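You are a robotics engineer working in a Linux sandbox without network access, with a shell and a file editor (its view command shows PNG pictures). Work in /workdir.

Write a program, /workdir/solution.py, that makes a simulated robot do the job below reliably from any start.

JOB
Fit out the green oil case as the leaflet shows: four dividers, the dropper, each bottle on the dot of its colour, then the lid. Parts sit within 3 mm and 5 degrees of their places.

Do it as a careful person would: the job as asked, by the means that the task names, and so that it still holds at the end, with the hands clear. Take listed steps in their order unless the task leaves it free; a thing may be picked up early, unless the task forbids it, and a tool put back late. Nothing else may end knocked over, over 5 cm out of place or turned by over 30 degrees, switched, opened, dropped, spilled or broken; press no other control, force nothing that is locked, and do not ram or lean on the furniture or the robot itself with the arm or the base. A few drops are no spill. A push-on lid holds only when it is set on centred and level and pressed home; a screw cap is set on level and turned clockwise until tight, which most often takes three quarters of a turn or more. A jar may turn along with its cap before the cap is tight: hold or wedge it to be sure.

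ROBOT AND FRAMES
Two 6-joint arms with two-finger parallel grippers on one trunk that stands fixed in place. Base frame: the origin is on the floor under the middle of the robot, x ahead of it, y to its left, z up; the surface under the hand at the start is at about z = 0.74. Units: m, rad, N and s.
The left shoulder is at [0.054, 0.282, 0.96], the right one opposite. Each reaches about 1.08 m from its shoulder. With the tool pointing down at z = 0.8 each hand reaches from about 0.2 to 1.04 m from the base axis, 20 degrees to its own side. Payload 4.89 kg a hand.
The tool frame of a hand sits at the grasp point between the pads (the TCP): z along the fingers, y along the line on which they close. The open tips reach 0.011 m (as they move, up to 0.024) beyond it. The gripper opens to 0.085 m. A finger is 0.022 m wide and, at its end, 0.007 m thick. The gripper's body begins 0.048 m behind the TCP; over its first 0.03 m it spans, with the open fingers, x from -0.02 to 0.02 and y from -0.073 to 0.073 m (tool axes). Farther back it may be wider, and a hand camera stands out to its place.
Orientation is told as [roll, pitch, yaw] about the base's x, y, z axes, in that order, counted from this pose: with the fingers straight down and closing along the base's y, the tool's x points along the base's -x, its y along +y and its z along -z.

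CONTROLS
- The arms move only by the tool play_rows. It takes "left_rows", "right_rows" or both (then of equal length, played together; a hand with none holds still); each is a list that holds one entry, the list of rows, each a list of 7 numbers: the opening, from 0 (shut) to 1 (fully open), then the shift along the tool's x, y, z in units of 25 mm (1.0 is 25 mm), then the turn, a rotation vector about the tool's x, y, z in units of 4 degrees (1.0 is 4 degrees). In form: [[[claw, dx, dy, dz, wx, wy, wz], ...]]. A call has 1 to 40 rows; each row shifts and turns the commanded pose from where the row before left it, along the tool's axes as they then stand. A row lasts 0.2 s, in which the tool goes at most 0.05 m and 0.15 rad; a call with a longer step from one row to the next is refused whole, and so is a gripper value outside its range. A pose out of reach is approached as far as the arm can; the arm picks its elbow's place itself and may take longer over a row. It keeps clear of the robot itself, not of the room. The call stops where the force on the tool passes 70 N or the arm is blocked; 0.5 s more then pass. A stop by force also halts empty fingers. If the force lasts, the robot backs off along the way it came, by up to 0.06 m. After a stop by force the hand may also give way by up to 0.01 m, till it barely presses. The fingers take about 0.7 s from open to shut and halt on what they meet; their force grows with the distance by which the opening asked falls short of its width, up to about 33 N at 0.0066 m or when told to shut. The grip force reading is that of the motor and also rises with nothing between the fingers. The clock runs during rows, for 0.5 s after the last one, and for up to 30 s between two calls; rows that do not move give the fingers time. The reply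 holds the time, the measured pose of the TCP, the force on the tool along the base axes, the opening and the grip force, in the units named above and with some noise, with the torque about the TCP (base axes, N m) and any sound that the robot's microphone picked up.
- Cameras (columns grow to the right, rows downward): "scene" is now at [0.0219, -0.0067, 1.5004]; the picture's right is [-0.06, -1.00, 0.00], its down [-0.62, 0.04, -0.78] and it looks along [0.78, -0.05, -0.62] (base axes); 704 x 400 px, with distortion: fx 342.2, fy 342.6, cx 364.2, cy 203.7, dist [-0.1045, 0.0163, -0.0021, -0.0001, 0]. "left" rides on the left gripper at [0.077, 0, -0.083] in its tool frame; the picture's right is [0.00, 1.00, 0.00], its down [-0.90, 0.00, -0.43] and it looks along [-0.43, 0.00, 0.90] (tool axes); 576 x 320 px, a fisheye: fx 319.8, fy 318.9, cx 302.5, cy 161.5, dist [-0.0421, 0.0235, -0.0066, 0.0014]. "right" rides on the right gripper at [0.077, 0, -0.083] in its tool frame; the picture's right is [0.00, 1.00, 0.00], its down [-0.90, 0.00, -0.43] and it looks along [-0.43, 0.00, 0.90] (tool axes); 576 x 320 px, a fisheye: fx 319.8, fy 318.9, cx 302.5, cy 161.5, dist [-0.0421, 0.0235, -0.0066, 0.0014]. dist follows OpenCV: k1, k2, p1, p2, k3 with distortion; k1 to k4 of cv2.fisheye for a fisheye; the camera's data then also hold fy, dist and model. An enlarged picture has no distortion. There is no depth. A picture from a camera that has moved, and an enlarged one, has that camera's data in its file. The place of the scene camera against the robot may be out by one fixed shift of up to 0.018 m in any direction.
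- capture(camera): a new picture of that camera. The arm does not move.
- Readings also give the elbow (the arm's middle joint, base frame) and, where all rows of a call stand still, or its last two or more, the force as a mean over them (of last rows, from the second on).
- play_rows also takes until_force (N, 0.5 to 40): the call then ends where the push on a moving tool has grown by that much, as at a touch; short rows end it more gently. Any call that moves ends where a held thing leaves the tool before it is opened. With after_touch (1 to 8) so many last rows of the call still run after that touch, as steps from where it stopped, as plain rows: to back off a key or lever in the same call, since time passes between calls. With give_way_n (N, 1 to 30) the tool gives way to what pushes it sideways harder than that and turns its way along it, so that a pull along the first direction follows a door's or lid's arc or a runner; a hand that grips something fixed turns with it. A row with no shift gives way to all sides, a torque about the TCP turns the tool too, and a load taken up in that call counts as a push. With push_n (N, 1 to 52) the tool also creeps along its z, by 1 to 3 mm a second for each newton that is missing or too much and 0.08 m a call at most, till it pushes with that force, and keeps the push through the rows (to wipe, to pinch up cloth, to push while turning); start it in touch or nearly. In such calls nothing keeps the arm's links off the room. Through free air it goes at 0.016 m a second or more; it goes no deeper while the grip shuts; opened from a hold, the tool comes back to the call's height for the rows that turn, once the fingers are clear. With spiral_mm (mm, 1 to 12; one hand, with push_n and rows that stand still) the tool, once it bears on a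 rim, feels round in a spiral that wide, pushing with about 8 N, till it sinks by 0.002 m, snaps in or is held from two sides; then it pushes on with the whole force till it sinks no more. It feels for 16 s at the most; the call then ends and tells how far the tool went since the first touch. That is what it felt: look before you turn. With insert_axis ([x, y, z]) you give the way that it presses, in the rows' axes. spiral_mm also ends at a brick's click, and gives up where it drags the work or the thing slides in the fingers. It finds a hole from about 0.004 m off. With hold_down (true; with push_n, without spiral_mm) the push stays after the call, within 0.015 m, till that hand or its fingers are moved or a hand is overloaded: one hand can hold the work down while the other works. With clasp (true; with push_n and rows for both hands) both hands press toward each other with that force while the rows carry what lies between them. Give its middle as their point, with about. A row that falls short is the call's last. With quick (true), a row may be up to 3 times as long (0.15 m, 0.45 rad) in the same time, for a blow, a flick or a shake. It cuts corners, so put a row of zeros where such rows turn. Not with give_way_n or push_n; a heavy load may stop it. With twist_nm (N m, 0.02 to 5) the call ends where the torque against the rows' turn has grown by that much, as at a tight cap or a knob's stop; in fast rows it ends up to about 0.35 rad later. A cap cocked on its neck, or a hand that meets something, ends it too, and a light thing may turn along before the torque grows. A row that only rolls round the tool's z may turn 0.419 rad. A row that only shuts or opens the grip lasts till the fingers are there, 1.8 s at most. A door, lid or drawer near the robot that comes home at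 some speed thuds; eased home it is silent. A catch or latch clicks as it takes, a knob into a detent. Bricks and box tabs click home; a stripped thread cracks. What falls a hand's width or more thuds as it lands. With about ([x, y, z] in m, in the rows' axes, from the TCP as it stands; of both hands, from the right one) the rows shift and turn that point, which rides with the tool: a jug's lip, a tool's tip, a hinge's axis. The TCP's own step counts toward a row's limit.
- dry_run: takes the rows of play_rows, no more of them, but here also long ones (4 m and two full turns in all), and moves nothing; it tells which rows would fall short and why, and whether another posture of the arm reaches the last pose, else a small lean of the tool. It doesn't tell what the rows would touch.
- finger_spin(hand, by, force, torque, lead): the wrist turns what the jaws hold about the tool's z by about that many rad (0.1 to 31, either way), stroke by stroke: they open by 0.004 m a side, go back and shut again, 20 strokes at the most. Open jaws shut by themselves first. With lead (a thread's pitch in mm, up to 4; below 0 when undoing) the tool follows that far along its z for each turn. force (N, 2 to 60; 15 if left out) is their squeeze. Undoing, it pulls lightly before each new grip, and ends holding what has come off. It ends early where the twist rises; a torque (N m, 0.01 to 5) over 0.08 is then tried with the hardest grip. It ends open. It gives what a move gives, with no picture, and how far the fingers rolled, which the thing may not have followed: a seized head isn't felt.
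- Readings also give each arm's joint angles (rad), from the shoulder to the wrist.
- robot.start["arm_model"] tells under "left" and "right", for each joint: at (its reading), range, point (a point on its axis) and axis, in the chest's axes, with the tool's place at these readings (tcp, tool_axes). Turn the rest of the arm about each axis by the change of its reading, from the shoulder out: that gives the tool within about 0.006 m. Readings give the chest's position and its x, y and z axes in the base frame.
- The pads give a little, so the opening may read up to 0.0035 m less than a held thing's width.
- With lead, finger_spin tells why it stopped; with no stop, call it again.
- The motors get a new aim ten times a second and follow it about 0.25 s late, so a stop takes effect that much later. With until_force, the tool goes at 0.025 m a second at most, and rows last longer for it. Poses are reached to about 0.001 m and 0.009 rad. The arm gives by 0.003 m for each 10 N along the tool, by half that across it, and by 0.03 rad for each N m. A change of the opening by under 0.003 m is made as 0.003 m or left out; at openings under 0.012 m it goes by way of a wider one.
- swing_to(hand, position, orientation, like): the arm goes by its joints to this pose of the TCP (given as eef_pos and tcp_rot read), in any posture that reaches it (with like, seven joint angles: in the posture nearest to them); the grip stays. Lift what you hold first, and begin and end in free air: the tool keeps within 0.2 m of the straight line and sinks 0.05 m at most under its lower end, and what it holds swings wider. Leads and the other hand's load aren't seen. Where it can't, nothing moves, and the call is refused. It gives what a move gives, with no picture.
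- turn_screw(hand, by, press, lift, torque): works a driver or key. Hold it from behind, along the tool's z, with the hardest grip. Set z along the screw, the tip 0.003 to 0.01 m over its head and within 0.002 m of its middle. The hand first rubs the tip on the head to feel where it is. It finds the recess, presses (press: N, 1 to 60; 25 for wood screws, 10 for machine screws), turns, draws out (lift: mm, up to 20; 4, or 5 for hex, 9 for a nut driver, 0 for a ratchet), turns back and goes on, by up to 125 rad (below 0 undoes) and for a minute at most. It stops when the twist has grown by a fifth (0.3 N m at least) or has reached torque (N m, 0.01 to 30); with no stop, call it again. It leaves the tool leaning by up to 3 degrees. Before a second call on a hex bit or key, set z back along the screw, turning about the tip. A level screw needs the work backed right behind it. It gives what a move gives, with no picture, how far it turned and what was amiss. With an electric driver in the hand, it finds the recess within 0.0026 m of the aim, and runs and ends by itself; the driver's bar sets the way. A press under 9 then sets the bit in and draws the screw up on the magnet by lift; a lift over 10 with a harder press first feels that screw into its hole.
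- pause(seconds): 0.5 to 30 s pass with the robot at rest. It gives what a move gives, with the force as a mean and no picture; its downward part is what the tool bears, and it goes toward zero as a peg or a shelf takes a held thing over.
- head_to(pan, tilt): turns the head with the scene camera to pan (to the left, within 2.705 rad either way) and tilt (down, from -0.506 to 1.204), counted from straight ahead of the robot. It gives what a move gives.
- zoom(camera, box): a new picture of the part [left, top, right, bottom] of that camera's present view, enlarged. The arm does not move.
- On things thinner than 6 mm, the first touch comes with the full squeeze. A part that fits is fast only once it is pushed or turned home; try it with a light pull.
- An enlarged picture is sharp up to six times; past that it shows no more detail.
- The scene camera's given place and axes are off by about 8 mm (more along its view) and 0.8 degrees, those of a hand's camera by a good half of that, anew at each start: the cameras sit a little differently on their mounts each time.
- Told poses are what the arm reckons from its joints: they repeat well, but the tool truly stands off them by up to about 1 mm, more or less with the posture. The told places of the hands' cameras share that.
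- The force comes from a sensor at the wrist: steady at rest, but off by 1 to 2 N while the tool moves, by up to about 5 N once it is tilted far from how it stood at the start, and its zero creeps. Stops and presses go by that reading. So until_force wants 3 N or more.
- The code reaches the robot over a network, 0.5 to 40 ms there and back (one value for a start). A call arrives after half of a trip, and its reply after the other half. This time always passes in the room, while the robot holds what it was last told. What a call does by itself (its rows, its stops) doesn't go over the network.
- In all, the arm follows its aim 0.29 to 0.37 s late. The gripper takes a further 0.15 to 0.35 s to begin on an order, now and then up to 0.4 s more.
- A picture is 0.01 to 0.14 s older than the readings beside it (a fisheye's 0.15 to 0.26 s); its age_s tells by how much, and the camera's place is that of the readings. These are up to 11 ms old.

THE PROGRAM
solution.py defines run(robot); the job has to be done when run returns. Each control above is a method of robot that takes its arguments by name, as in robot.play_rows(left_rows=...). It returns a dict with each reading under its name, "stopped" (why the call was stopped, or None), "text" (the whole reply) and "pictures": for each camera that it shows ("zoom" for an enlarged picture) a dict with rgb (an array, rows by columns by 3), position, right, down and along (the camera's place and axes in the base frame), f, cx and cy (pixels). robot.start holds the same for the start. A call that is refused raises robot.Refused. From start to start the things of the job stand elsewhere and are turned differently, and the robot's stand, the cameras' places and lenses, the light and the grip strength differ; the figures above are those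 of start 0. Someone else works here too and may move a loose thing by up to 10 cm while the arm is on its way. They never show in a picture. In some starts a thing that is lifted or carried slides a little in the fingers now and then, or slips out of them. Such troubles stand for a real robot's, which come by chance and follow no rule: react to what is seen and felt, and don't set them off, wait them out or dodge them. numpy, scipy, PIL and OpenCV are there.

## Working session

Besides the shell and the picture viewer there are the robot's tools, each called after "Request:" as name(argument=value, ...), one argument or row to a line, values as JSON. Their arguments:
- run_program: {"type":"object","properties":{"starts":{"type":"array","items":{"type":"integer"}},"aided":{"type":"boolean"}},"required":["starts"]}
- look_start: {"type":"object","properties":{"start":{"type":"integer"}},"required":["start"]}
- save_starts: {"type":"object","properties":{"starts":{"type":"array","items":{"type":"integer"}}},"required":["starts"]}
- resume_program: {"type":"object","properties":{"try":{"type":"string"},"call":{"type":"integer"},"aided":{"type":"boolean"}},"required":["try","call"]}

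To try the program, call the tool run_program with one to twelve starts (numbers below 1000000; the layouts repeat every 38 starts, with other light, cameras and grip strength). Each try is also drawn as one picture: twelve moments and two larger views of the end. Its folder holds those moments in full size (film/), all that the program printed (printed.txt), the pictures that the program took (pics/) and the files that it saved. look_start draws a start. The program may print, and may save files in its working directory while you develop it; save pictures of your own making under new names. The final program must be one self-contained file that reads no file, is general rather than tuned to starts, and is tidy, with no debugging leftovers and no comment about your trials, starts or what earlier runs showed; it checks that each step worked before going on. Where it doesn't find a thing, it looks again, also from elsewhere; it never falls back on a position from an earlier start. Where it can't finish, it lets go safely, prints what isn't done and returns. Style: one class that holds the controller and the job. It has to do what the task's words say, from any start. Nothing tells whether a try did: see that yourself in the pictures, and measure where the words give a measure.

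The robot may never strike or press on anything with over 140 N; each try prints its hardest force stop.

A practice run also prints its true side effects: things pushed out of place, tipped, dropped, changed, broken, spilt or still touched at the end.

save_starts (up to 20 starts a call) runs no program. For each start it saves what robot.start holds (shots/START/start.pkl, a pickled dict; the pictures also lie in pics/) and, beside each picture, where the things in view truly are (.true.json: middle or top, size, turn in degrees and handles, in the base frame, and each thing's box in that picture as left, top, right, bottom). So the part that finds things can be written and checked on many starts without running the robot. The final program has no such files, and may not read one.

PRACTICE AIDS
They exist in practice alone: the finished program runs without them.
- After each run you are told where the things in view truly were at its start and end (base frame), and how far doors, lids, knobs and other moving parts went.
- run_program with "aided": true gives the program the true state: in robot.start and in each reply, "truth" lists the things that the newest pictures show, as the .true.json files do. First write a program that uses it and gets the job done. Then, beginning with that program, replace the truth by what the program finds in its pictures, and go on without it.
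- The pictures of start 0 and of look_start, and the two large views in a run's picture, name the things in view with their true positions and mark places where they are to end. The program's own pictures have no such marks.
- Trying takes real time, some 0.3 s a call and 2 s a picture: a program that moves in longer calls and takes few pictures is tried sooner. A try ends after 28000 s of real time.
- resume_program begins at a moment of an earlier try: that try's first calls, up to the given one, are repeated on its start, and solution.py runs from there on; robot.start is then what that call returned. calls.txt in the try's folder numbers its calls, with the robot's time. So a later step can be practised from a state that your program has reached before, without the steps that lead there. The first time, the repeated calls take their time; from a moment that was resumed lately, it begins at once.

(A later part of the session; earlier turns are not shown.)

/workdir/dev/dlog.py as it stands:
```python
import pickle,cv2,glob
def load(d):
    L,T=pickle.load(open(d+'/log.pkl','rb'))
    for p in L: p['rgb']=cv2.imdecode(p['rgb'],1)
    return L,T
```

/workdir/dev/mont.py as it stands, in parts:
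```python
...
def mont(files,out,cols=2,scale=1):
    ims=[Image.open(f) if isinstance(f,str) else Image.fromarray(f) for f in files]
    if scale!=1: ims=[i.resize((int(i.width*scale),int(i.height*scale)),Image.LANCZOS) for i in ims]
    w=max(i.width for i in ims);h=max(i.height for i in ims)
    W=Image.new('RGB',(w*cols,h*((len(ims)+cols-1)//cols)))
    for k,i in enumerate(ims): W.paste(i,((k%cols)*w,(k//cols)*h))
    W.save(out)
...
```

View /workdir/view/a.png

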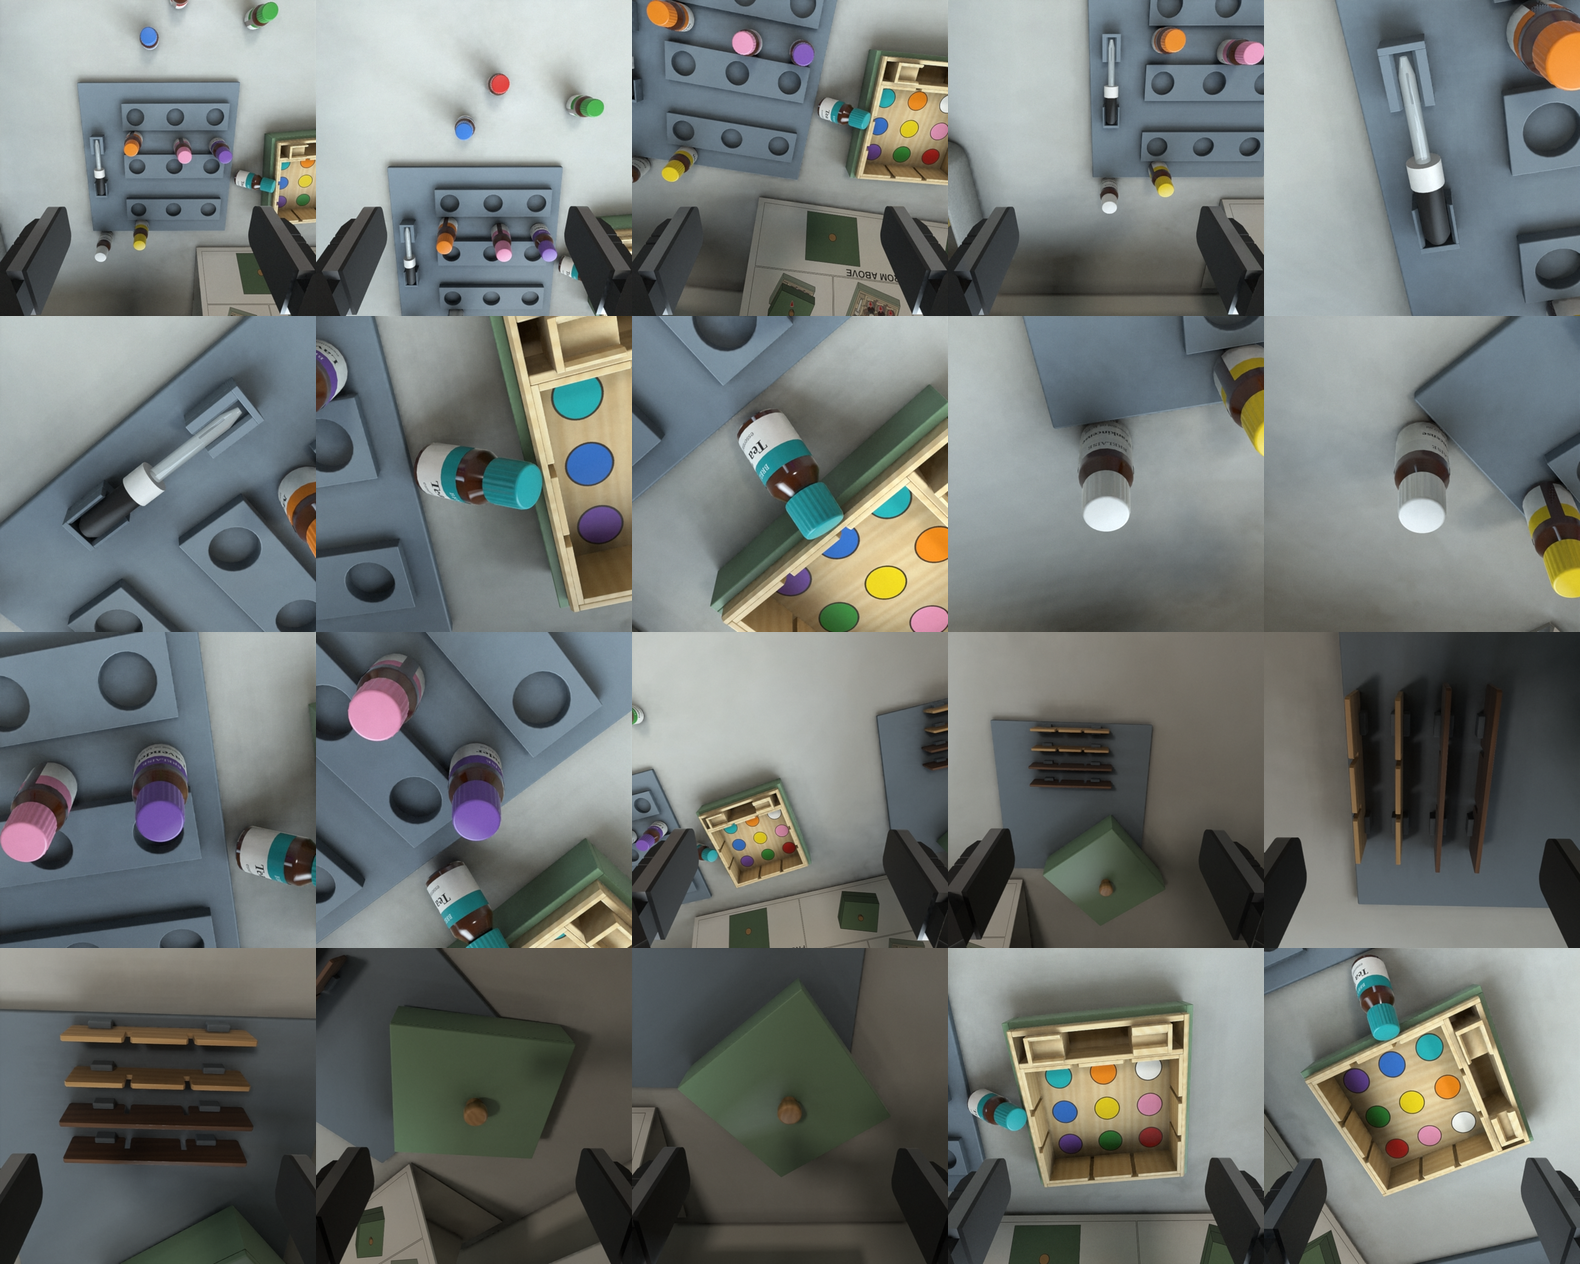

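View /workdir/view/b.png

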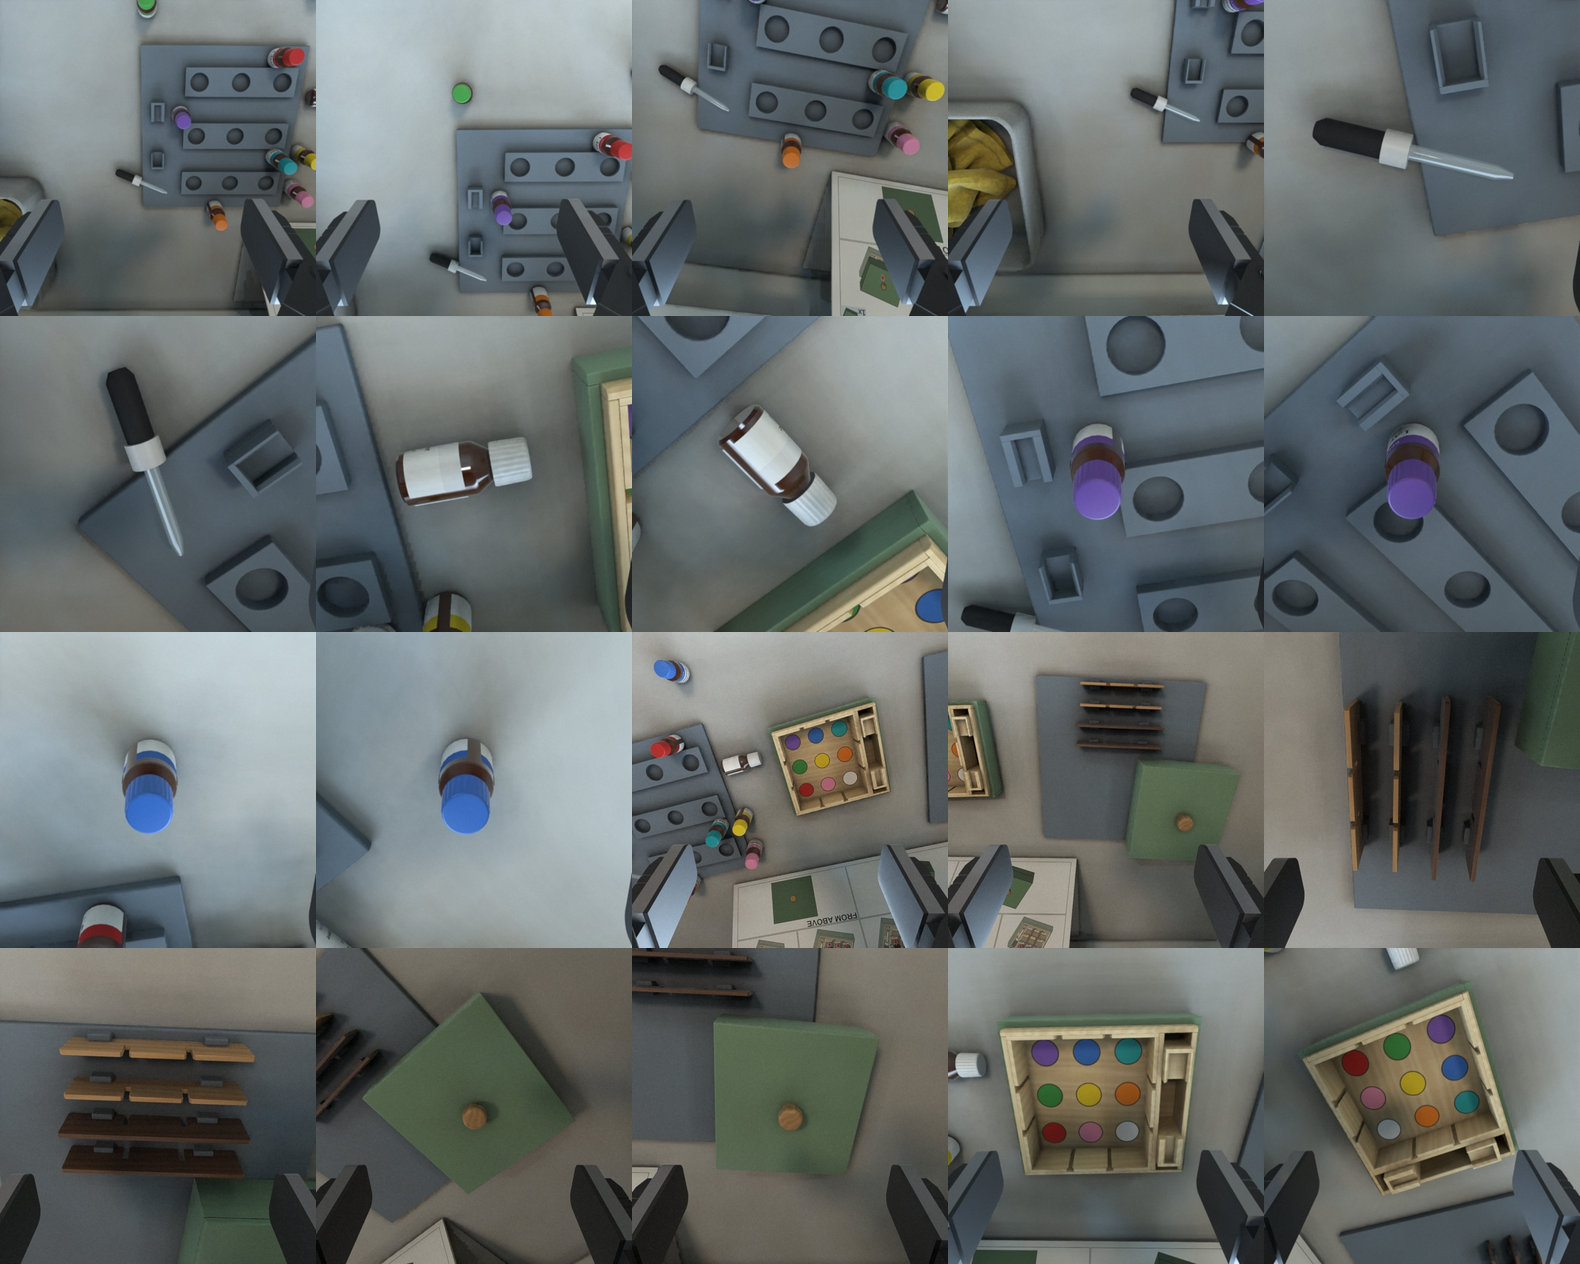

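Request:
run_program(
  starts=[5,6,10,11,12,20,24,27,30,37],
  aided=true,
)

```text
start 5: the program ran to its end; ended at 81 s after 61 calls; force stops 0; side effects: none; picture: runs/007_start5/film.png
truly, at the start (base frame, m): oil case middle [0.863, 0.016, 0.764], turned 171.0 degrees; pale divider middle [0.726, 0.263, 0.763], turned -91.0 degrees; dark divider middle [0.78, 0.262, 0.763], turned -91.0 degrees; pale divider middle [0.699, 0.263, 0.763], turned -91.0 degrees; dark divider middle [0.753, 0.263, 0.763], turned -91.0 degrees; glass dropper middle [0.818, -0.148, 0.757], turned 178.0 degrees; lavender bottle middle [0.848, -0.305, 0.777], turned -119.0 degrees; eucalyptus bottle middle [0.705, -0.37, 0.777], turned -105.0 degrees; tea tree bottle middle [0.926, -0.42, 0.752], turned 179.0 degrees; peppermint bottle middle [0.611, -0.229, 0.77], turned 113.0 degrees; lemon bottle middle [0.858, -0.164, 0.777], turned 128.0 degrees; mandarin bottle middle [0.996, -0.331, 0.752], turned -89.0 degrees; clove bottle middle [0.694, -0.303, 0.777], turned -12.0 degrees; geranium bottle middle [0.774, -0.196, 0.777], turned -167.0 degrees; frankincense bottle middle [0.939, -0.258, 0.777], turned 6.0 degrees; oil case lid middle [0.905, 0.342, 0.78], turned -151.0 degrees
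truly, at the end (base frame, m): oil case middle [0.863, 0.016, 0.764], turned 171.0 degrees; pale divider middle [0.726, 0.263, 0.763], turned -91.0 degrees; dark divider middle [0.78, 0.262, 0.763], turned -91.0 degrees; pale divider middle [0.699, 0.263, 0.763], turned -91.0 degrees; dark divider middle [0.753, 0.263, 0.763], turned -91.0 degrees; glass dropper middle [0.818, -0.148, 0.757], turned 178.0 degrees; lavender bottle middle [0.848, -0.305, 0.777], turned -119.0 degrees; eucalyptus bottle middle [0.705, -0.37, 0.777], turned -105.0 degrees; tea tree bottle middle [0.926, -0.42, 0.752], turned 179.0 degrees; peppermint bottle middle [0.611, -0.229, 0.77], turned 113.0 degrees; lemon bottle middle [0.858, -0.164, 0.777], turned 128.0 degrees; mandarin bottle middle [0.996, -0.331, 0.752], turned -89.0 degrees; clove bottle middle [0.694, -0.303, 0.777], turned -12.0 degrees; geranium bottle middle [0.774, -0.196, 0.777], turned -167.0 degrees; frankincense bottle middle [0.939, -0.258, 0.777], turned 6.0 degrees; oil case lid middle [0.905, 0.342, 0.78], turned -151.0 degrees
left [-0.055  0.337  1.482 -0.     0.    -0.055] [0.054, 0.339, 0.0, 1.482, 1.819, 1.571, 0.054] 2.220446049250313e-16
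right [ 0.035  0.216  1.677 -0.     0.     0.035] [0.035, 0.216, 0.0, 1.677, 1.894, 1.571, 0.037] 1.1102230246251565e-16
no view right [0.863 0.016 0.764] -60

start 6: the program ran to its end; ended at 83 s after 61 calls; force stops 0; side effects: none; picture: runs/007_start6/film.png
truly, at the start (base frame, m): oil case middle [0.802, -0.113, 0.764], turned 146.0 degrees; pale divider middle [0.72, 0.248, 0.763], turned -95.0 degrees; dark divider middle [0.774, 0.243, 0.763], turned -95.0 degrees; pale divider middle [0.693, 0.25, 0.763], turned -95.0 degrees; dark divider middle [0.747, 0.245, 0.763], turned -95.0 degrees; glass dropper middle [0.732, -0.473, 0.756], turned -32.0 degrees; lavender bottle middle [0.99, -0.361, 0.753], turned -93.0 degrees; eucalyptus bottle middle [0.632, -0.432, 0.752], turned 88.0 degrees; tea tree bottle middle [0.856, -0.212, 0.752], turned 147.0 degrees; peppermint bottle middle [0.637, -0.293, 0.77], turned -96.0 degrees; lemon bottle middle [0.852, -0.34, 0.777], turned 2.0 degrees; mandarin bottle middle [0.925, -0.459, 0.777], turned -155.0 degrees; clove bottle middle [0.697, -0.334, 0.777], turned 48.0 degrees; geranium bottle middle [0.812, -0.44, 0.777], turned 147.0 degrees; frankincense bottle middle [0.821, -0.503, 0.77], turned 155.0 degrees; oil case lid middle [0.884, 0.234, 0.78], turned 178.0 degrees
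truly, at the end (base frame, m): oil case middle [0.802, -0.113, 0.764], turned 146.0 degrees; pale divider middle [0.72, 0.248, 0.763], turned -95.0 degrees; dark divider middle [0.774, 0.243, 0.763], turned -95.0 degrees; pale divider middle [0.693, 0.25, 0.763], turned -95.0 degrees; dark divider middle [0.747, 0.245, 0.763], turned -95.0 degrees; glass dropper middle [0.732, -0.473, 0.756], turned -32.0 degrees; lavender bottle middle [0.99, -0.361, 0.753], turned -93.0 degrees; eucalyptus bottle middle [0.632, -0.432, 0.752], turned 88.0 degrees; tea tree bottle middle [0.856, -0.212, 0.752], turned 147.0 degrees; peppermint bottle middle [0.637, -0.293, 0.77], turned -96.0 degrees; lemon bottle middle [0.852, -0.34, 0.777], turned 2.0 degrees; mandarin bottle middle [0.925, -0.459, 0.777], turned -155.0 degrees; clove bottle middle [0.697, -0.334, 0.777], turned 48.0 degrees; geranium bottle middle [0.812, -0.44, 0.777], turned 147.0 degrees; frankincense bottle middle [0.821, -0.503, 0.77], turned 155.0 degrees; oil case lid middle [0.884, 0.234, 0.78], turned 178.0 degrees
left [-0.132  0.226  1.457 -0.     0.    -0.132] [0.131, 0.227, 0.0, 1.457, 1.684, 1.571, 0.131] 1.1102230246251565e-16
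right [-0.197  0.179  1.727 -0.     0.    -0.197] [-0.197, 0.178, 0.0, 1.728, 1.906, 1.571, -0.197] 2.220446049250313e-16
no view left [ 0.802 -0.113  0.764] 60

start 10: the program ran to its end; ended at 82 s after 61 calls; force stops 0; side effects: none; picture: runs/007_start10/film.png
truly, at the start (base frame, m): oil case middle [0.847, -0.043, 0.764], turned 153.0 degrees; pale divider middle [0.728, 0.221, 0.763], turned -83.0 degrees; dark divider middle [0.782, 0.228, 0.763], turned -83.0 degrees; pale divider middle [0.701, 0.217, 0.763], turned -83.0 degrees; dark divider middle [0.755, 0.224, 0.763], turned -83.0 degrees; glass dropper middle [0.986, -0.415, 0.748], turned 47.0 degrees; lavender bottle middle [0.829, -0.167, 0.753], turned 20.0 degrees; eucalyptus bottle middle [0.698, -0.362, 0.777], turned 56.0 degrees; tea tree bottle middle [0.959, -0.369, 0.77], turned 82.0 degrees; peppermint bottle middle [0.603, -0.245, 0.77], turned 122.0 degrees; lemon bottle middle [0.862, -0.276, 0.777], turned -101.0 degrees; mandarin bottle middle [0.761, -0.483, 0.752], turned 178.0 degrees; clove bottle middle [0.653, -0.279, 0.77], turned -68.0 degrees; geranium bottle middle [0.893, -0.428, 0.777], turned 18.0 degrees; frankincense bottle middle [0.977, -0.226, 0.768], turned 115.0 degrees; oil case lid middle [0.902, 0.313, 0.779], turned 100.0 degrees
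truly, at the end (base frame, m): oil case middle [0.847, -0.043, 0.764], turned 153.0 degrees; pale divider middle [0.728, 0.221, 0.763], turned -83.0 degrees; dark divider middle [0.782, 0.228, 0.763], turned -83.0 degrees; pale divider middle [0.701, 0.217, 0.763], turned -83.0 degrees; dark divider middle [0.755, 0.224, 0.763], turned -83.0 degrees; glass dropper middle [0.986, -0.415, 0.748], turned 47.0 degrees; lavender bottle middle [0.829, -0.167, 0.753], turned 20.0 degrees; eucalyptus bottle middle [0.698, -0.362, 0.777], turned 56.0 degrees; tea tree bottle middle [0.959, -0.369, 0.77], turned 82.0 degrees; peppermint bottle middle [0.603, -0.245, 0.77], turned 122.0 degrees; lemon bottle middle [0.862, -0.276, 0.777], turned -101.0 degrees; mandarin bottle middle [0.761, -0.483, 0.752], turned 178.0 degrees; clove bottle middle [0.653, -0.279, 0.77], turned -68.0 degrees; geranium bottle middle [0.893, -0.428, 0.777], turned 18.0 degrees; frankincense bottle middle [0.977, -0.226, 0.768], turned 115.0 degrees; oil case lid middle [0.902, 0.313, 0.779], turned 100.0 degrees
left [-0.02   0.167  1.664 -0.    -0.002 -0.02 ] [0.021, 0.168, 0.0, 1.663, 1.831, 1.569, 0.021] 5.551115123125783e-17
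right [ 0.175  0.024  1.757 -0.     0.002  0.175] [0.175, 0.024, 0.0, 1.756, 1.78, 1.569, 0.175] 1.1102230246251565e-16
no view left [ 0.847 -0.043  0.764] 60

start 11: the program ran to its end; ended at 77 s after 57 calls; force stops 0; side effects: none; picture: runs/007_start11/film.png
truly, at the start (base frame, m): oil case middle [0.872, 0.13, 0.764], turned -52.0 degrees; pale divider middle [0.781, 0.407, 0.763], turned -90.0 degrees; dark divider middle [0.835, 0.407, 0.763], turned -90.0 degrees; pale divider middle [0.754, 0.407, 0.763], turned -90.0 degrees; dark divider middle [0.808, 0.407, 0.763], turned -90.0 degrees; glass dropper middle [1.108, -0.233, 0.748], turned -149.0 degrees; lavender bottle middle [1.046, -0.178, 0.752], turned 87.0 degrees; eucalyptus bottle middle [0.68, -0.126, 0.77], turned 25.0 degrees; tea tree bottle middle [0.939, -0.239, 0.777], turned 120.0 degrees; peppermint bottle middle [0.751, -0.191, 0.777], turned 44.0 degrees; lemon bottle middle [0.88, -0.001, 0.752], turned 175.0 degrees; mandarin bottle middle [0.795, -0.007, 0.752], turned -1.0 degrees; clove bottle middle [0.695, -0.29, 0.752], turned -93.0 degrees; geranium bottle middle [0.945, -0.085, 0.777], turned -104.0 degrees; frankincense bottle middle [0.908, -0.163, 0.777], turned 38.0 degrees; oil case lid middle [0.944, 0.439, 0.78], turned 169.0 degrees
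truly, at the end (base frame, m): oil case middle [0.872, 0.13, 0.764], turned -52.0 degrees; pale divider middle [0.781, 0.407, 0.763], turned -90.0 degrees; dark divider middle [0.835, 0.407, 0.763], turned -90.0 degrees; pale divider middle [0.754, 0.407, 0.763], turned -90.0 degrees; dark divider middle [0.808, 0.407, 0.763], turned -90.0 degrees; glass dropper middle [1.108, -0.233, 0.748], turned -149.0 degrees; lavender bottle middle [1.046, -0.178, 0.752], turned 87.0 degrees; eucalyptus bottle middle [0.68, -0.126, 0.77], turned 25.0 degrees; tea tree bottle middle [0.939, -0.239, 0.777], turned 120.0 degrees; peppermint bottle middle [0.751, -0.191, 0.777], turned 44.0 degrees; lemon bottle middle [0.88, -0.001, 0.752], turned 175.0 degrees; mandarin bottle middle [0.795, -0.007, 0.752], turned -1.0 degrees; clove bottle middle [0.695, -0.29, 0.752], turned -93.0 degrees; geranium bottle middle [0.945, -0.085, 0.777], turned -104.0 degrees; frankincense bottle middle [0.908, -0.163, 0.777], turned 38.0 degrees; oil case lid middle [0.944, 0.439, 0.78], turned 169.0 degrees
left [-0.024  0.09   1.819 -0.     0.    -0.024] [0.024, 0.089, 0.0, 1.819, 1.909, 1.571, 0.024] 5.551115123125783e-17
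right [ 0.169  0.391  1.453 -0.     0.     0.169] [0.169, 0.391, 0.0, 1.454, 1.845, 1.571, 0.171] 4.440892098500626e-16
no view right [0.872 0.13  0.764] -60
no view right [1.108, -0.233, 0.748] -10
no view right [1.108, -0.233, 0.748] 50

start 12: the program ran to its end; ended at 84 s after 61 calls; force stops 0; side effects: none; picture: runs/007_start12/film.png
truly, at the start (base frame, m): oil case middle [0.856, -0.094, 0.764], turned -71.0 degrees; pale divider middle [0.731, 0.153, 0.763], turned -89.0 degrees; dark divider middle [0.785, 0.154, 0.763], turned -89.0 degrees; pale divider middle [0.704, 0.152, 0.763], turned -89.0 degrees; dark divider middle [0.758, 0.153, 0.763], turned -89.0 degrees; glass dropper middle [0.823, -0.407, 0.764], turned -176.0 degrees; lavender bottle middle [0.995, -0.473, 0.752], turned -92.0 degrees; eucalyptus bottle middle [0.694, -0.485, 0.777], turned 157.0 degrees; tea tree bottle middle [0.977, -0.286, 0.768], turned 117.0 degrees; peppermint bottle middle [0.587, -0.315, 0.77], turned -135.0 degrees; lemon bottle middle [0.991, -0.359, 0.753], turned -87.0 degrees; mandarin bottle middle [0.909, -0.471, 0.777], turned 150.0 degrees; clove bottle middle [0.637, -0.315, 0.77], turned 179.0 degrees; geranium bottle middle [0.902, -0.204, 0.752], turned 180.0 degrees; frankincense bottle middle [0.998, -0.427, 0.752], turned -90.0 degrees; oil case lid middle [0.932, 0.236, 0.779], turned -92.0 degrees
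truly, at the end (base frame, m): oil case middle [0.856, -0.094, 0.764], turned -71.0 degrees; pale divider middle [0.731, 0.153, 0.763], turned -89.0 degrees; dark divider middle [0.785, 0.154, 0.763], turned -89.0 degrees; pale divider middle [0.704, 0.152, 0.763], turned -89.0 degrees; dark divider middle [0.758, 0.153, 0.763], turned -89.0 degrees; glass dropper middle [0.823, -0.407, 0.764], turned -176.0 degrees; lavender bottle middle [0.995, -0.473, 0.752], turned -92.0 degrees; eucalyptus bottle middle [0.694, -0.485, 0.777], turned 157.0 degrees; tea tree bottle middle [0.977, -0.286, 0.768], turned 117.0 degrees; peppermint bottle middle [0.587, -0.315, 0.77], turned -135.0 degrees; lemon bottle middle [0.991, -0.359, 0.753], turned -87.0 degrees; mandarin bottle middle [0.909, -0.471, 0.777], turned 150.0 degrees; clove bottle middle [0.637, -0.315, 0.77], turned 179.0 degrees; geranium bottle middle [0.902, -0.204, 0.752], turned 180.0 degrees; frankincense bottle middle [0.998, -0.427, 0.752], turned -90.0 degrees; oil case lid middle [0.932, 0.236, 0.779], turned -92.0 degrees
left [-0.336  0.233  1.689 -0.     0.    -0.336] [0.337, 0.232, 0.0, 1.689, 1.922, 1.571, 0.335] 2.220446049250313e-16
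right [-0.142  0.344  1.565 -0.     0.    -0.142] [-0.141, 0.344, 0.0, 1.564, 1.908, 1.571, -0.143] 2.220446049250313e-16
no view left [ 0.856 -0.094  0.764] 60

start 20: the program ran to its end; ended at 89 s after 63 calls; force stops 0; side effects: none; picture: runs/007_start20/film.png
truly, at the start (base frame, m): oil case middle [0.794, -0.003, 0.764], turned 132.0 degrees; pale divider middle [0.729, 0.32, 0.763], turned -88.0 degrees; dark divider middle [0.783, 0.322, 0.763], turned -88.0 degrees; pale divider middle [0.702, 0.319, 0.763], turned -88.0 degrees; dark divider middle [0.756, 0.321, 0.763], turned -88.0 degrees; glass dropper middle [0.882, -0.26, 0.764], turned -167.0 degrees; lavender bottle middle [0.769, -0.311, 0.777], turned -139.0 degrees; eucalyptus bottle middle [0.6, -0.265, 0.77], turned 130.0 degrees; tea tree bottle middle [0.972, -0.201, 0.765], turned -21.0 degrees; peppermint bottle middle [0.62, -0.161, 0.77], turned -160.0 degrees; lemon bottle middle [0.935, -0.441, 0.752], turned 176.0 degrees; mandarin bottle middle [0.995, -0.315, 0.752], turned 88.0 degrees; clove bottle middle [0.572, -0.149, 0.77], turned 165.0 degrees; geranium bottle middle [0.769, -0.252, 0.777], turned 146.0 degrees; frankincense bottle middle [0.781, -0.435, 0.752], turned -178.0 degrees; oil case lid middle [0.957, 0.381, 0.779], turned -130.0 degrees
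truly, at the end (base frame, m): oil case middle [0.794, -0.003, 0.764], turned 132.0 degrees; pale divider middle [0.729, 0.32, 0.763], turned -88.0 degrees; dark divider middle [0.783, 0.322, 0.763], turned -88.0 degrees; pale divider middle [0.702, 0.319, 0.763], turned -88.0 degrees; dark divider middle [0.756, 0.321, 0.763], turned -88.0 degrees; glass dropper middle [0.882, -0.26, 0.764], turned -167.0 degrees; lavender bottle middle [0.769, -0.311, 0.777], turned -139.0 degrees; eucalyptus bottle middle [0.6, -0.265, 0.77], turned 130.0 degrees; tea tree bottle middle [0.972, -0.201, 0.765], turned -21.0 degrees; peppermint bottle middle [0.62, -0.161, 0.77], turned -160.0 degrees; lemon bottle middle [0.935, -0.441, 0.752], turned 176.0 degrees; mandarin bottle middle [0.995, -0.315, 0.752], turned 88.0 degrees; clove bottle middle [0.572, -0.149, 0.77], turned 165.0 degrees; geranium bottle middle [0.769, -0.252, 0.777], turned 146.0 degrees; frankincense bottle middle [0.781, -0.435, 0.752], turned -178.0 degrees; oil case lid middle [0.957, 0.381, 0.779], turned -130.0 degrees
left [ 0.106  0.311  1.529 -0.     0.     0.106] [-0.106, 0.311, 0.0, 1.529, 1.84, 1.571, -0.106] 2.220446049250313e-16
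right [ 0.172  0.051  1.851 -0.     0.     0.172] [0.171, 0.051, 0.0, 1.85, 1.902, 1.571, 0.173] 2.220446049250313e-16

start 24: the program ran to its end; ended at 81 s after 61 calls; force stops 0; side effects: none; picture: runs/007_start24/film.png
truly, at the start (base frame, m): oil case middle [0.863, 0.068, 0.764], turned 112.0 degrees; pale divider middle [0.773, 0.348, 0.763], turned -95.0 degrees; dark divider middle [0.826, 0.344, 0.763], turned -95.0 degrees; pale divider middle [0.746, 0.35, 0.763], turned -95.0 degrees; dark divider middle [0.8, 0.346, 0.763], turned -95.0 degrees; glass dropper middle [0.878, -0.463, 0.748], turned 117.0 degrees; lavender bottle middle [0.865, -0.305, 0.777], turned -115.0 degrees; eucalyptus bottle middle [0.738, -0.365, 0.777], turned -83.0 degrees; tea tree bottle middle [0.814, -0.156, 0.777], turned -102.0 degrees; peppermint bottle middle [0.686, -0.151, 0.752], turned 94.0 degrees; lemon bottle middle [1.035, -0.291, 0.752], turned 89.0 degrees; mandarin bottle middle [1.019, -0.162, 0.768], turned 83.0 degrees; clove bottle middle [0.691, -0.2, 0.77], turned -95.0 degrees; geranium bottle middle [0.992, -0.241, 0.777], turned 174.0 degrees; frankincense bottle middle [1.01, -0.37, 0.77], turned -83.0 degrees; oil case lid middle [0.94, 0.387, 0.78], turned 65.0 degrees
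truly, at the end (base frame, m): oil case middle [0.863, 0.068, 0.764], turned 112.0 degrees; pale divider middle [0.773, 0.348, 0.763], turned -95.0 degrees; dark divider middle [0.826, 0.344, 0.763], turned -95.0 degrees; pale divider middle [0.746, 0.35, 0.763], turned -95.0 degrees; dark divider middle [0.8, 0.346, 0.763], turned -95.0 degrees; glass dropper middle [0.878, -0.463, 0.748], turned 117.0 degrees; lavender bottle middle [0.865, -0.305, 0.777], turned -115.0 degrees; eucalyptus bottle middle [0.738, -0.365, 0.777], turned -83.0 degrees; tea tree bottle middle [0.814, -0.156, 0.777], turned -102.0 degrees; peppermint bottle middle [0.686, -0.151, 0.752], turned 94.0 degrees; lemon bottle middle [1.035, -0.291, 0.752], turned 89.0 degrees; mandarin bottle middle [1.019, -0.162, 0.768], turned 83.0 degrees; clove bottle middle [0.691, -0.2, 0.77], turned -95.0 degrees; geranium bottle middle [0.992, -0.241, 0.777], turned 174.0 degrees; frankincense bottle middle [1.01, -0.37, 0.77], turned -83.0 degrees; oil case lid middle [0.94, 0.387, 0.78], turned 65.0 degrees
left [ 0.086  0.274  1.588 -0.     0.002  0.086] [-0.086, 0.274, 0.0, 1.588, 1.862, 1.573, -0.087] 2.220446049250313e-16
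right [-0.046  0.275  1.576 -0.     0.    -0.046] [-0.045, 0.276, 0.0, 1.576, 1.852, 1.571, -0.045] 5.551115123125783e-17
no view right [0.863 0.068 0.764] -60

start 27: the program ran to its end; ended at 83 s after 61 calls; force stops 0; side effects: none; picture: runs/007_start27/film.png
truly, at the start (base frame, m): oil case middle [0.812, 0.08, 0.764], turned 21.0 degrees; pale divider middle [0.72, 0.421, 0.763], turned -89.0 degrees; dark divider middle [0.774, 0.422, 0.763], turned -89.0 degrees; pale divider middle [0.693, 0.42, 0.763], turned -89.0 degrees; dark divider middle [0.747, 0.421, 0.763], turned -89.0 degrees; glass dropper middle [0.9, -0.275, 0.756], turned 1.0 degrees; lavender bottle middle [0.84, -0.242, 0.777], turned 82.0 degrees; eucalyptus bottle middle [0.731, -0.027, 0.752], turned 1.0 degrees; tea tree bottle middle [0.77, -0.109, 0.777], turned 58.0 degrees; peppermint bottle middle [0.729, -0.283, 0.777], turned 163.0 degrees; lemon bottle middle [0.972, -0.066, 0.766], turned -133.0 degrees; mandarin bottle middle [0.896, -0.02, 0.752], turned -5.0 degrees; clove bottle middle [0.618, -0.165, 0.77], turned -47.0 degrees; geranium bottle middle [0.943, -0.197, 0.777], turned -125.0 degrees; frankincense bottle middle [0.847, -0.291, 0.777], turned -125.0 degrees; oil case lid middle [0.895, 0.486, 0.78], turned 177.0 degrees
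truly, at the end (base frame, m): oil case middle [0.812, 0.08, 0.764], turned 21.0 degrees; pale divider middle [0.72, 0.421, 0.763], turned -89.0 degrees; dark divider middle [0.774, 0.422, 0.763], turned -89.0 degrees; pale divider middle [0.693, 0.42, 0.763], turned -89.0 degrees; dark divider middle [0.747, 0.421, 0.763], turned -89.0 degrees; glass dropper middle [0.9, -0.275, 0.756], turned 1.0 degrees; lavender bottle middle [0.84, -0.242, 0.777], turned 82.0 degrees; eucalyptus bottle middle [0.731, -0.027, 0.752], turned 1.0 degrees; tea tree bottle middle [0.77, -0.109, 0.777], turned 58.0 degrees; peppermint bottle middle [0.729, -0.283, 0.777], turned 163.0 degrees; lemon bottle middle [0.972, -0.066, 0.766], turned -133.0 degrees; mandarin bottle middle [0.896, -0.02, 0.752], turned -5.0 degrees; clove bottle middle [0.618, -0.165, 0.77], turned -47.0 degrees; geranium bottle middle [0.943, -0.197, 0.777], turned -125.0 degrees; frankincense bottle middle [0.847, -0.291, 0.777], turned -125.0 degrees; oil case lid middle [0.895, 0.486, 0.78], turned 177.0 degrees
left [ 0.146  0.219  1.682 -0.     0.     0.146] [-0.147, 0.22, 0.0, 1.681, 1.901, 1.571, -0.147] 1.1102230246251565e-16
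right [ 0.115 -0.046  1.761 -0.     0.     0.115] [0.115, -0.045, 0.0, 1.761, 1.716, 1.571, 0.115] 2.220446049250313e-16
no view right [0.812 0.08  0.764] -60

start 30: the program ran to its end; ended at 83 s after 61 calls; force stops 0; side effects: none; picture: runs/007_start30/film.png
truly, at the start (base frame, m): oil case middle [0.864, -0.084, 0.764], turned 59.0 degrees; pale divider middle [0.722, 0.224, 0.763], turned -88.0 degrees; dark divider middle [0.776, 0.225, 0.763], turned -88.0 degrees; pale divider middle [0.695, 0.223, 0.763], turned -88.0 degrees; dark divider middle [0.749, 0.225, 0.763], turned -88.0 degrees; glass dropper middle [0.883, -0.388, 0.764], turned -7.0 degrees; lavender bottle middle [0.801, -0.537, 0.753], turned 176.0 degrees; eucalyptus bottle middle [0.71, -0.462, 0.777], turned -121.0 degrees; tea tree bottle middle [0.994, -0.418, 0.752], turned 89.0 degrees; peppermint bottle middle [0.604, -0.318, 0.77], turned -143.0 degrees; lemon bottle middle [0.99, -0.481, 0.752], turned -89.0 degrees; mandarin bottle middle [0.779, -0.193, 0.753], turned 176.0 degrees; clove bottle middle [0.643, -0.247, 0.77], turned 13.0 degrees; geranium bottle middle [0.93, -0.267, 0.777], turned 6.0 degrees; frankincense bottle middle [0.992, -0.374, 0.753], turned -86.0 degrees; oil case lid middle [0.894, 0.277, 0.78], turned 52.0 degrees
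truly, at the end (base frame, m): oil case middle [0.864, -0.084, 0.764], turned 59.0 degrees; pale divider middle [0.722, 0.224, 0.763], turned -88.0 degrees; dark divider middle [0.776, 0.225, 0.763], turned -88.0 degrees; pale divider middle [0.695, 0.223, 0.763], turned -88.0 degrees; dark divider middle [0.749, 0.225, 0.763], turned -88.0 degrees; glass dropper middle [0.883, -0.388, 0.764], turned -7.0 degrees; lavender bottle middle [0.801, -0.537, 0.753], turned 176.0 degrees; eucalyptus bottle middle [0.71, -0.462, 0.777], turned -121.0 degrees; tea tree bottle middle [0.994, -0.418, 0.752], turned 89.0 degrees; peppermint bottle middle [0.604, -0.318, 0.77], turned -143.0 degrees; lemon bottle middle [0.99, -0.481, 0.752], turned -89.0 degrees; mandarin bottle middle [0.779, -0.193, 0.753], turned 176.0 degrees; clove bottle middle [0.643, -0.247, 0.77], turned 13.0 degrees; geranium bottle middle [0.93, -0.267, 0.777], turned 6.0 degrees; frankincense bottle middle [0.992, -0.374, 0.753], turned -86.0 degrees; oil case lid middle [0.894, 0.277, 0.78], turned 52.0 degrees
left [-0.215  0.385  1.389 -0.     0.    -0.215] [0.215, 0.386, 0.0, 1.389, 1.775, 1.571, 0.215] 1.1102230246251565e-16
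right [-0.101  0.274  1.551 -0.     0.    -0.103] [-0.101, 0.274, 0.0, 1.55, 1.824, 1.571, -0.101] 1.1102230246251565e-16
no view left [ 0.864 -0.084  0.764] 60

start 37: the program ran to its end; ended at 86 s after 63 calls; force stops 0; side effects: none; picture: runs/007_start37/film.png
truly, at the start (base frame, m): oil case middle [0.784, 0.075, 0.764], turned -170.0 degrees; pale divider middle [0.728, 0.363, 0.763], turned -92.0 degrees; dark divider middle [0.782, 0.362, 0.763], turned -92.0 degrees; pale divider middle [0.701, 0.364, 0.763], turned -92.0 degrees; dark divider middle [0.755, 0.363, 0.763], turned -92.0 degrees; glass dropper middle [0.802, -0.337, 0.756], turned -173.0 degrees; lavender bottle middle [0.772, -0.187, 0.777], turned -2.0 degrees; eucalyptus bottle middle [0.655, -0.323, 0.77], turned -154.0 degrees; tea tree bottle middle [0.942, -0.275, 0.777], turned -59.0 degrees; peppermint bottle middle [0.632, -0.142, 0.752], turned -90.0 degrees; lemon bottle middle [0.978, -0.133, 0.769], turned -14.0 degrees; mandarin bottle middle [0.927, -0.385, 0.752], turned 2.0 degrees; clove bottle middle [0.763, -0.39, 0.753], turned -5.0 degrees; geranium bottle middle [0.8, -0.085, 0.77], turned -45.0 degrees; frankincense bottle middle [0.85, -0.161, 0.777], turned 157.0 degrees; oil case lid middle [0.919, 0.393, 0.78], turned 10.0 degrees
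truly, at the end (base frame, m): oil case middle [0.784, 0.075, 0.764], turned -170.0 degrees; pale divider middle [0.728, 0.363, 0.763], turned -92.0 degrees; dark divider middle [0.782, 0.362, 0.763], turned -92.0 degrees; pale divider middle [0.701, 0.364, 0.763], turned -92.0 degrees; dark divider middle [0.755, 0.363, 0.763], turned -92.0 degrees; glass dropper middle [0.802, -0.337, 0.756], turned -173.0 degrees; lavender bottle middle [0.772, -0.187, 0.777], turned -2.0 degrees; eucalyptus bottle middle [0.655, -0.323, 0.77], turned -154.0 degrees; tea tree bottle middle [0.942, -0.275, 0.777], turned -59.0 degrees; peppermint bottle middle [0.632, -0.142, 0.752], turned -90.0 degrees; lemon bottle middle [0.978, -0.133, 0.769], turned -14.0 degrees; mandarin bottle middle [0.927, -0.385, 0.752], turned 2.0 degrees; clove bottle middle [0.763, -0.39, 0.753], turned -5.0 degrees; geranium bottle middle [0.8, -0.085, 0.77], turned -45.0 degrees; frankincense bottle middle [0.85, -0.161, 0.777], turned 157.0 degrees; oil case lid middle [0.919, 0.393, 0.78], turned 10.0 degrees
left [-0.145 -0.017  1.722 -0.     0.    -0.145] [0.147, -0.016, 0.0, 1.721, 1.705, 1.571, 0.147] 1.1102230246251565e-16
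right [-0.009  0.264  1.442  0.002 -0.002 -0.01 ] [-0.01, 0.264, 0.0, 1.443, 1.705, 1.573, -0.01] 3.3306690738754696e-16
```

```bash
cd /workdir
cd dev; python3 - <<'E'
from dlog import *; from mont import mont
ims=[]
for s in (10,12,20,24,27,37):
    L,T=load(f'../runs/007_start{s}')
    ims+=[p['rgb'] for p in L if p['tag']=='overz'][3:4]+[p['rgb'] for p in L if 'bottle' in p['tag']][:2]
for s in (11,5):
    L,T=load(f'../runs/007_start{s}')
    ims+=[p['rgb'] for p in L if p['tag']=='overz'][3:4]
ims+=[p['rgb'] for p in L if 'dropper' in p['tag']]
L,T=load(f'../runs/007_start37');ims+=[p['rgb'] for p in L if 'dropper' in p['tag']]
mont(ims,f'../view/a.png',6,0.5)
E
```

```text
(no output)
```

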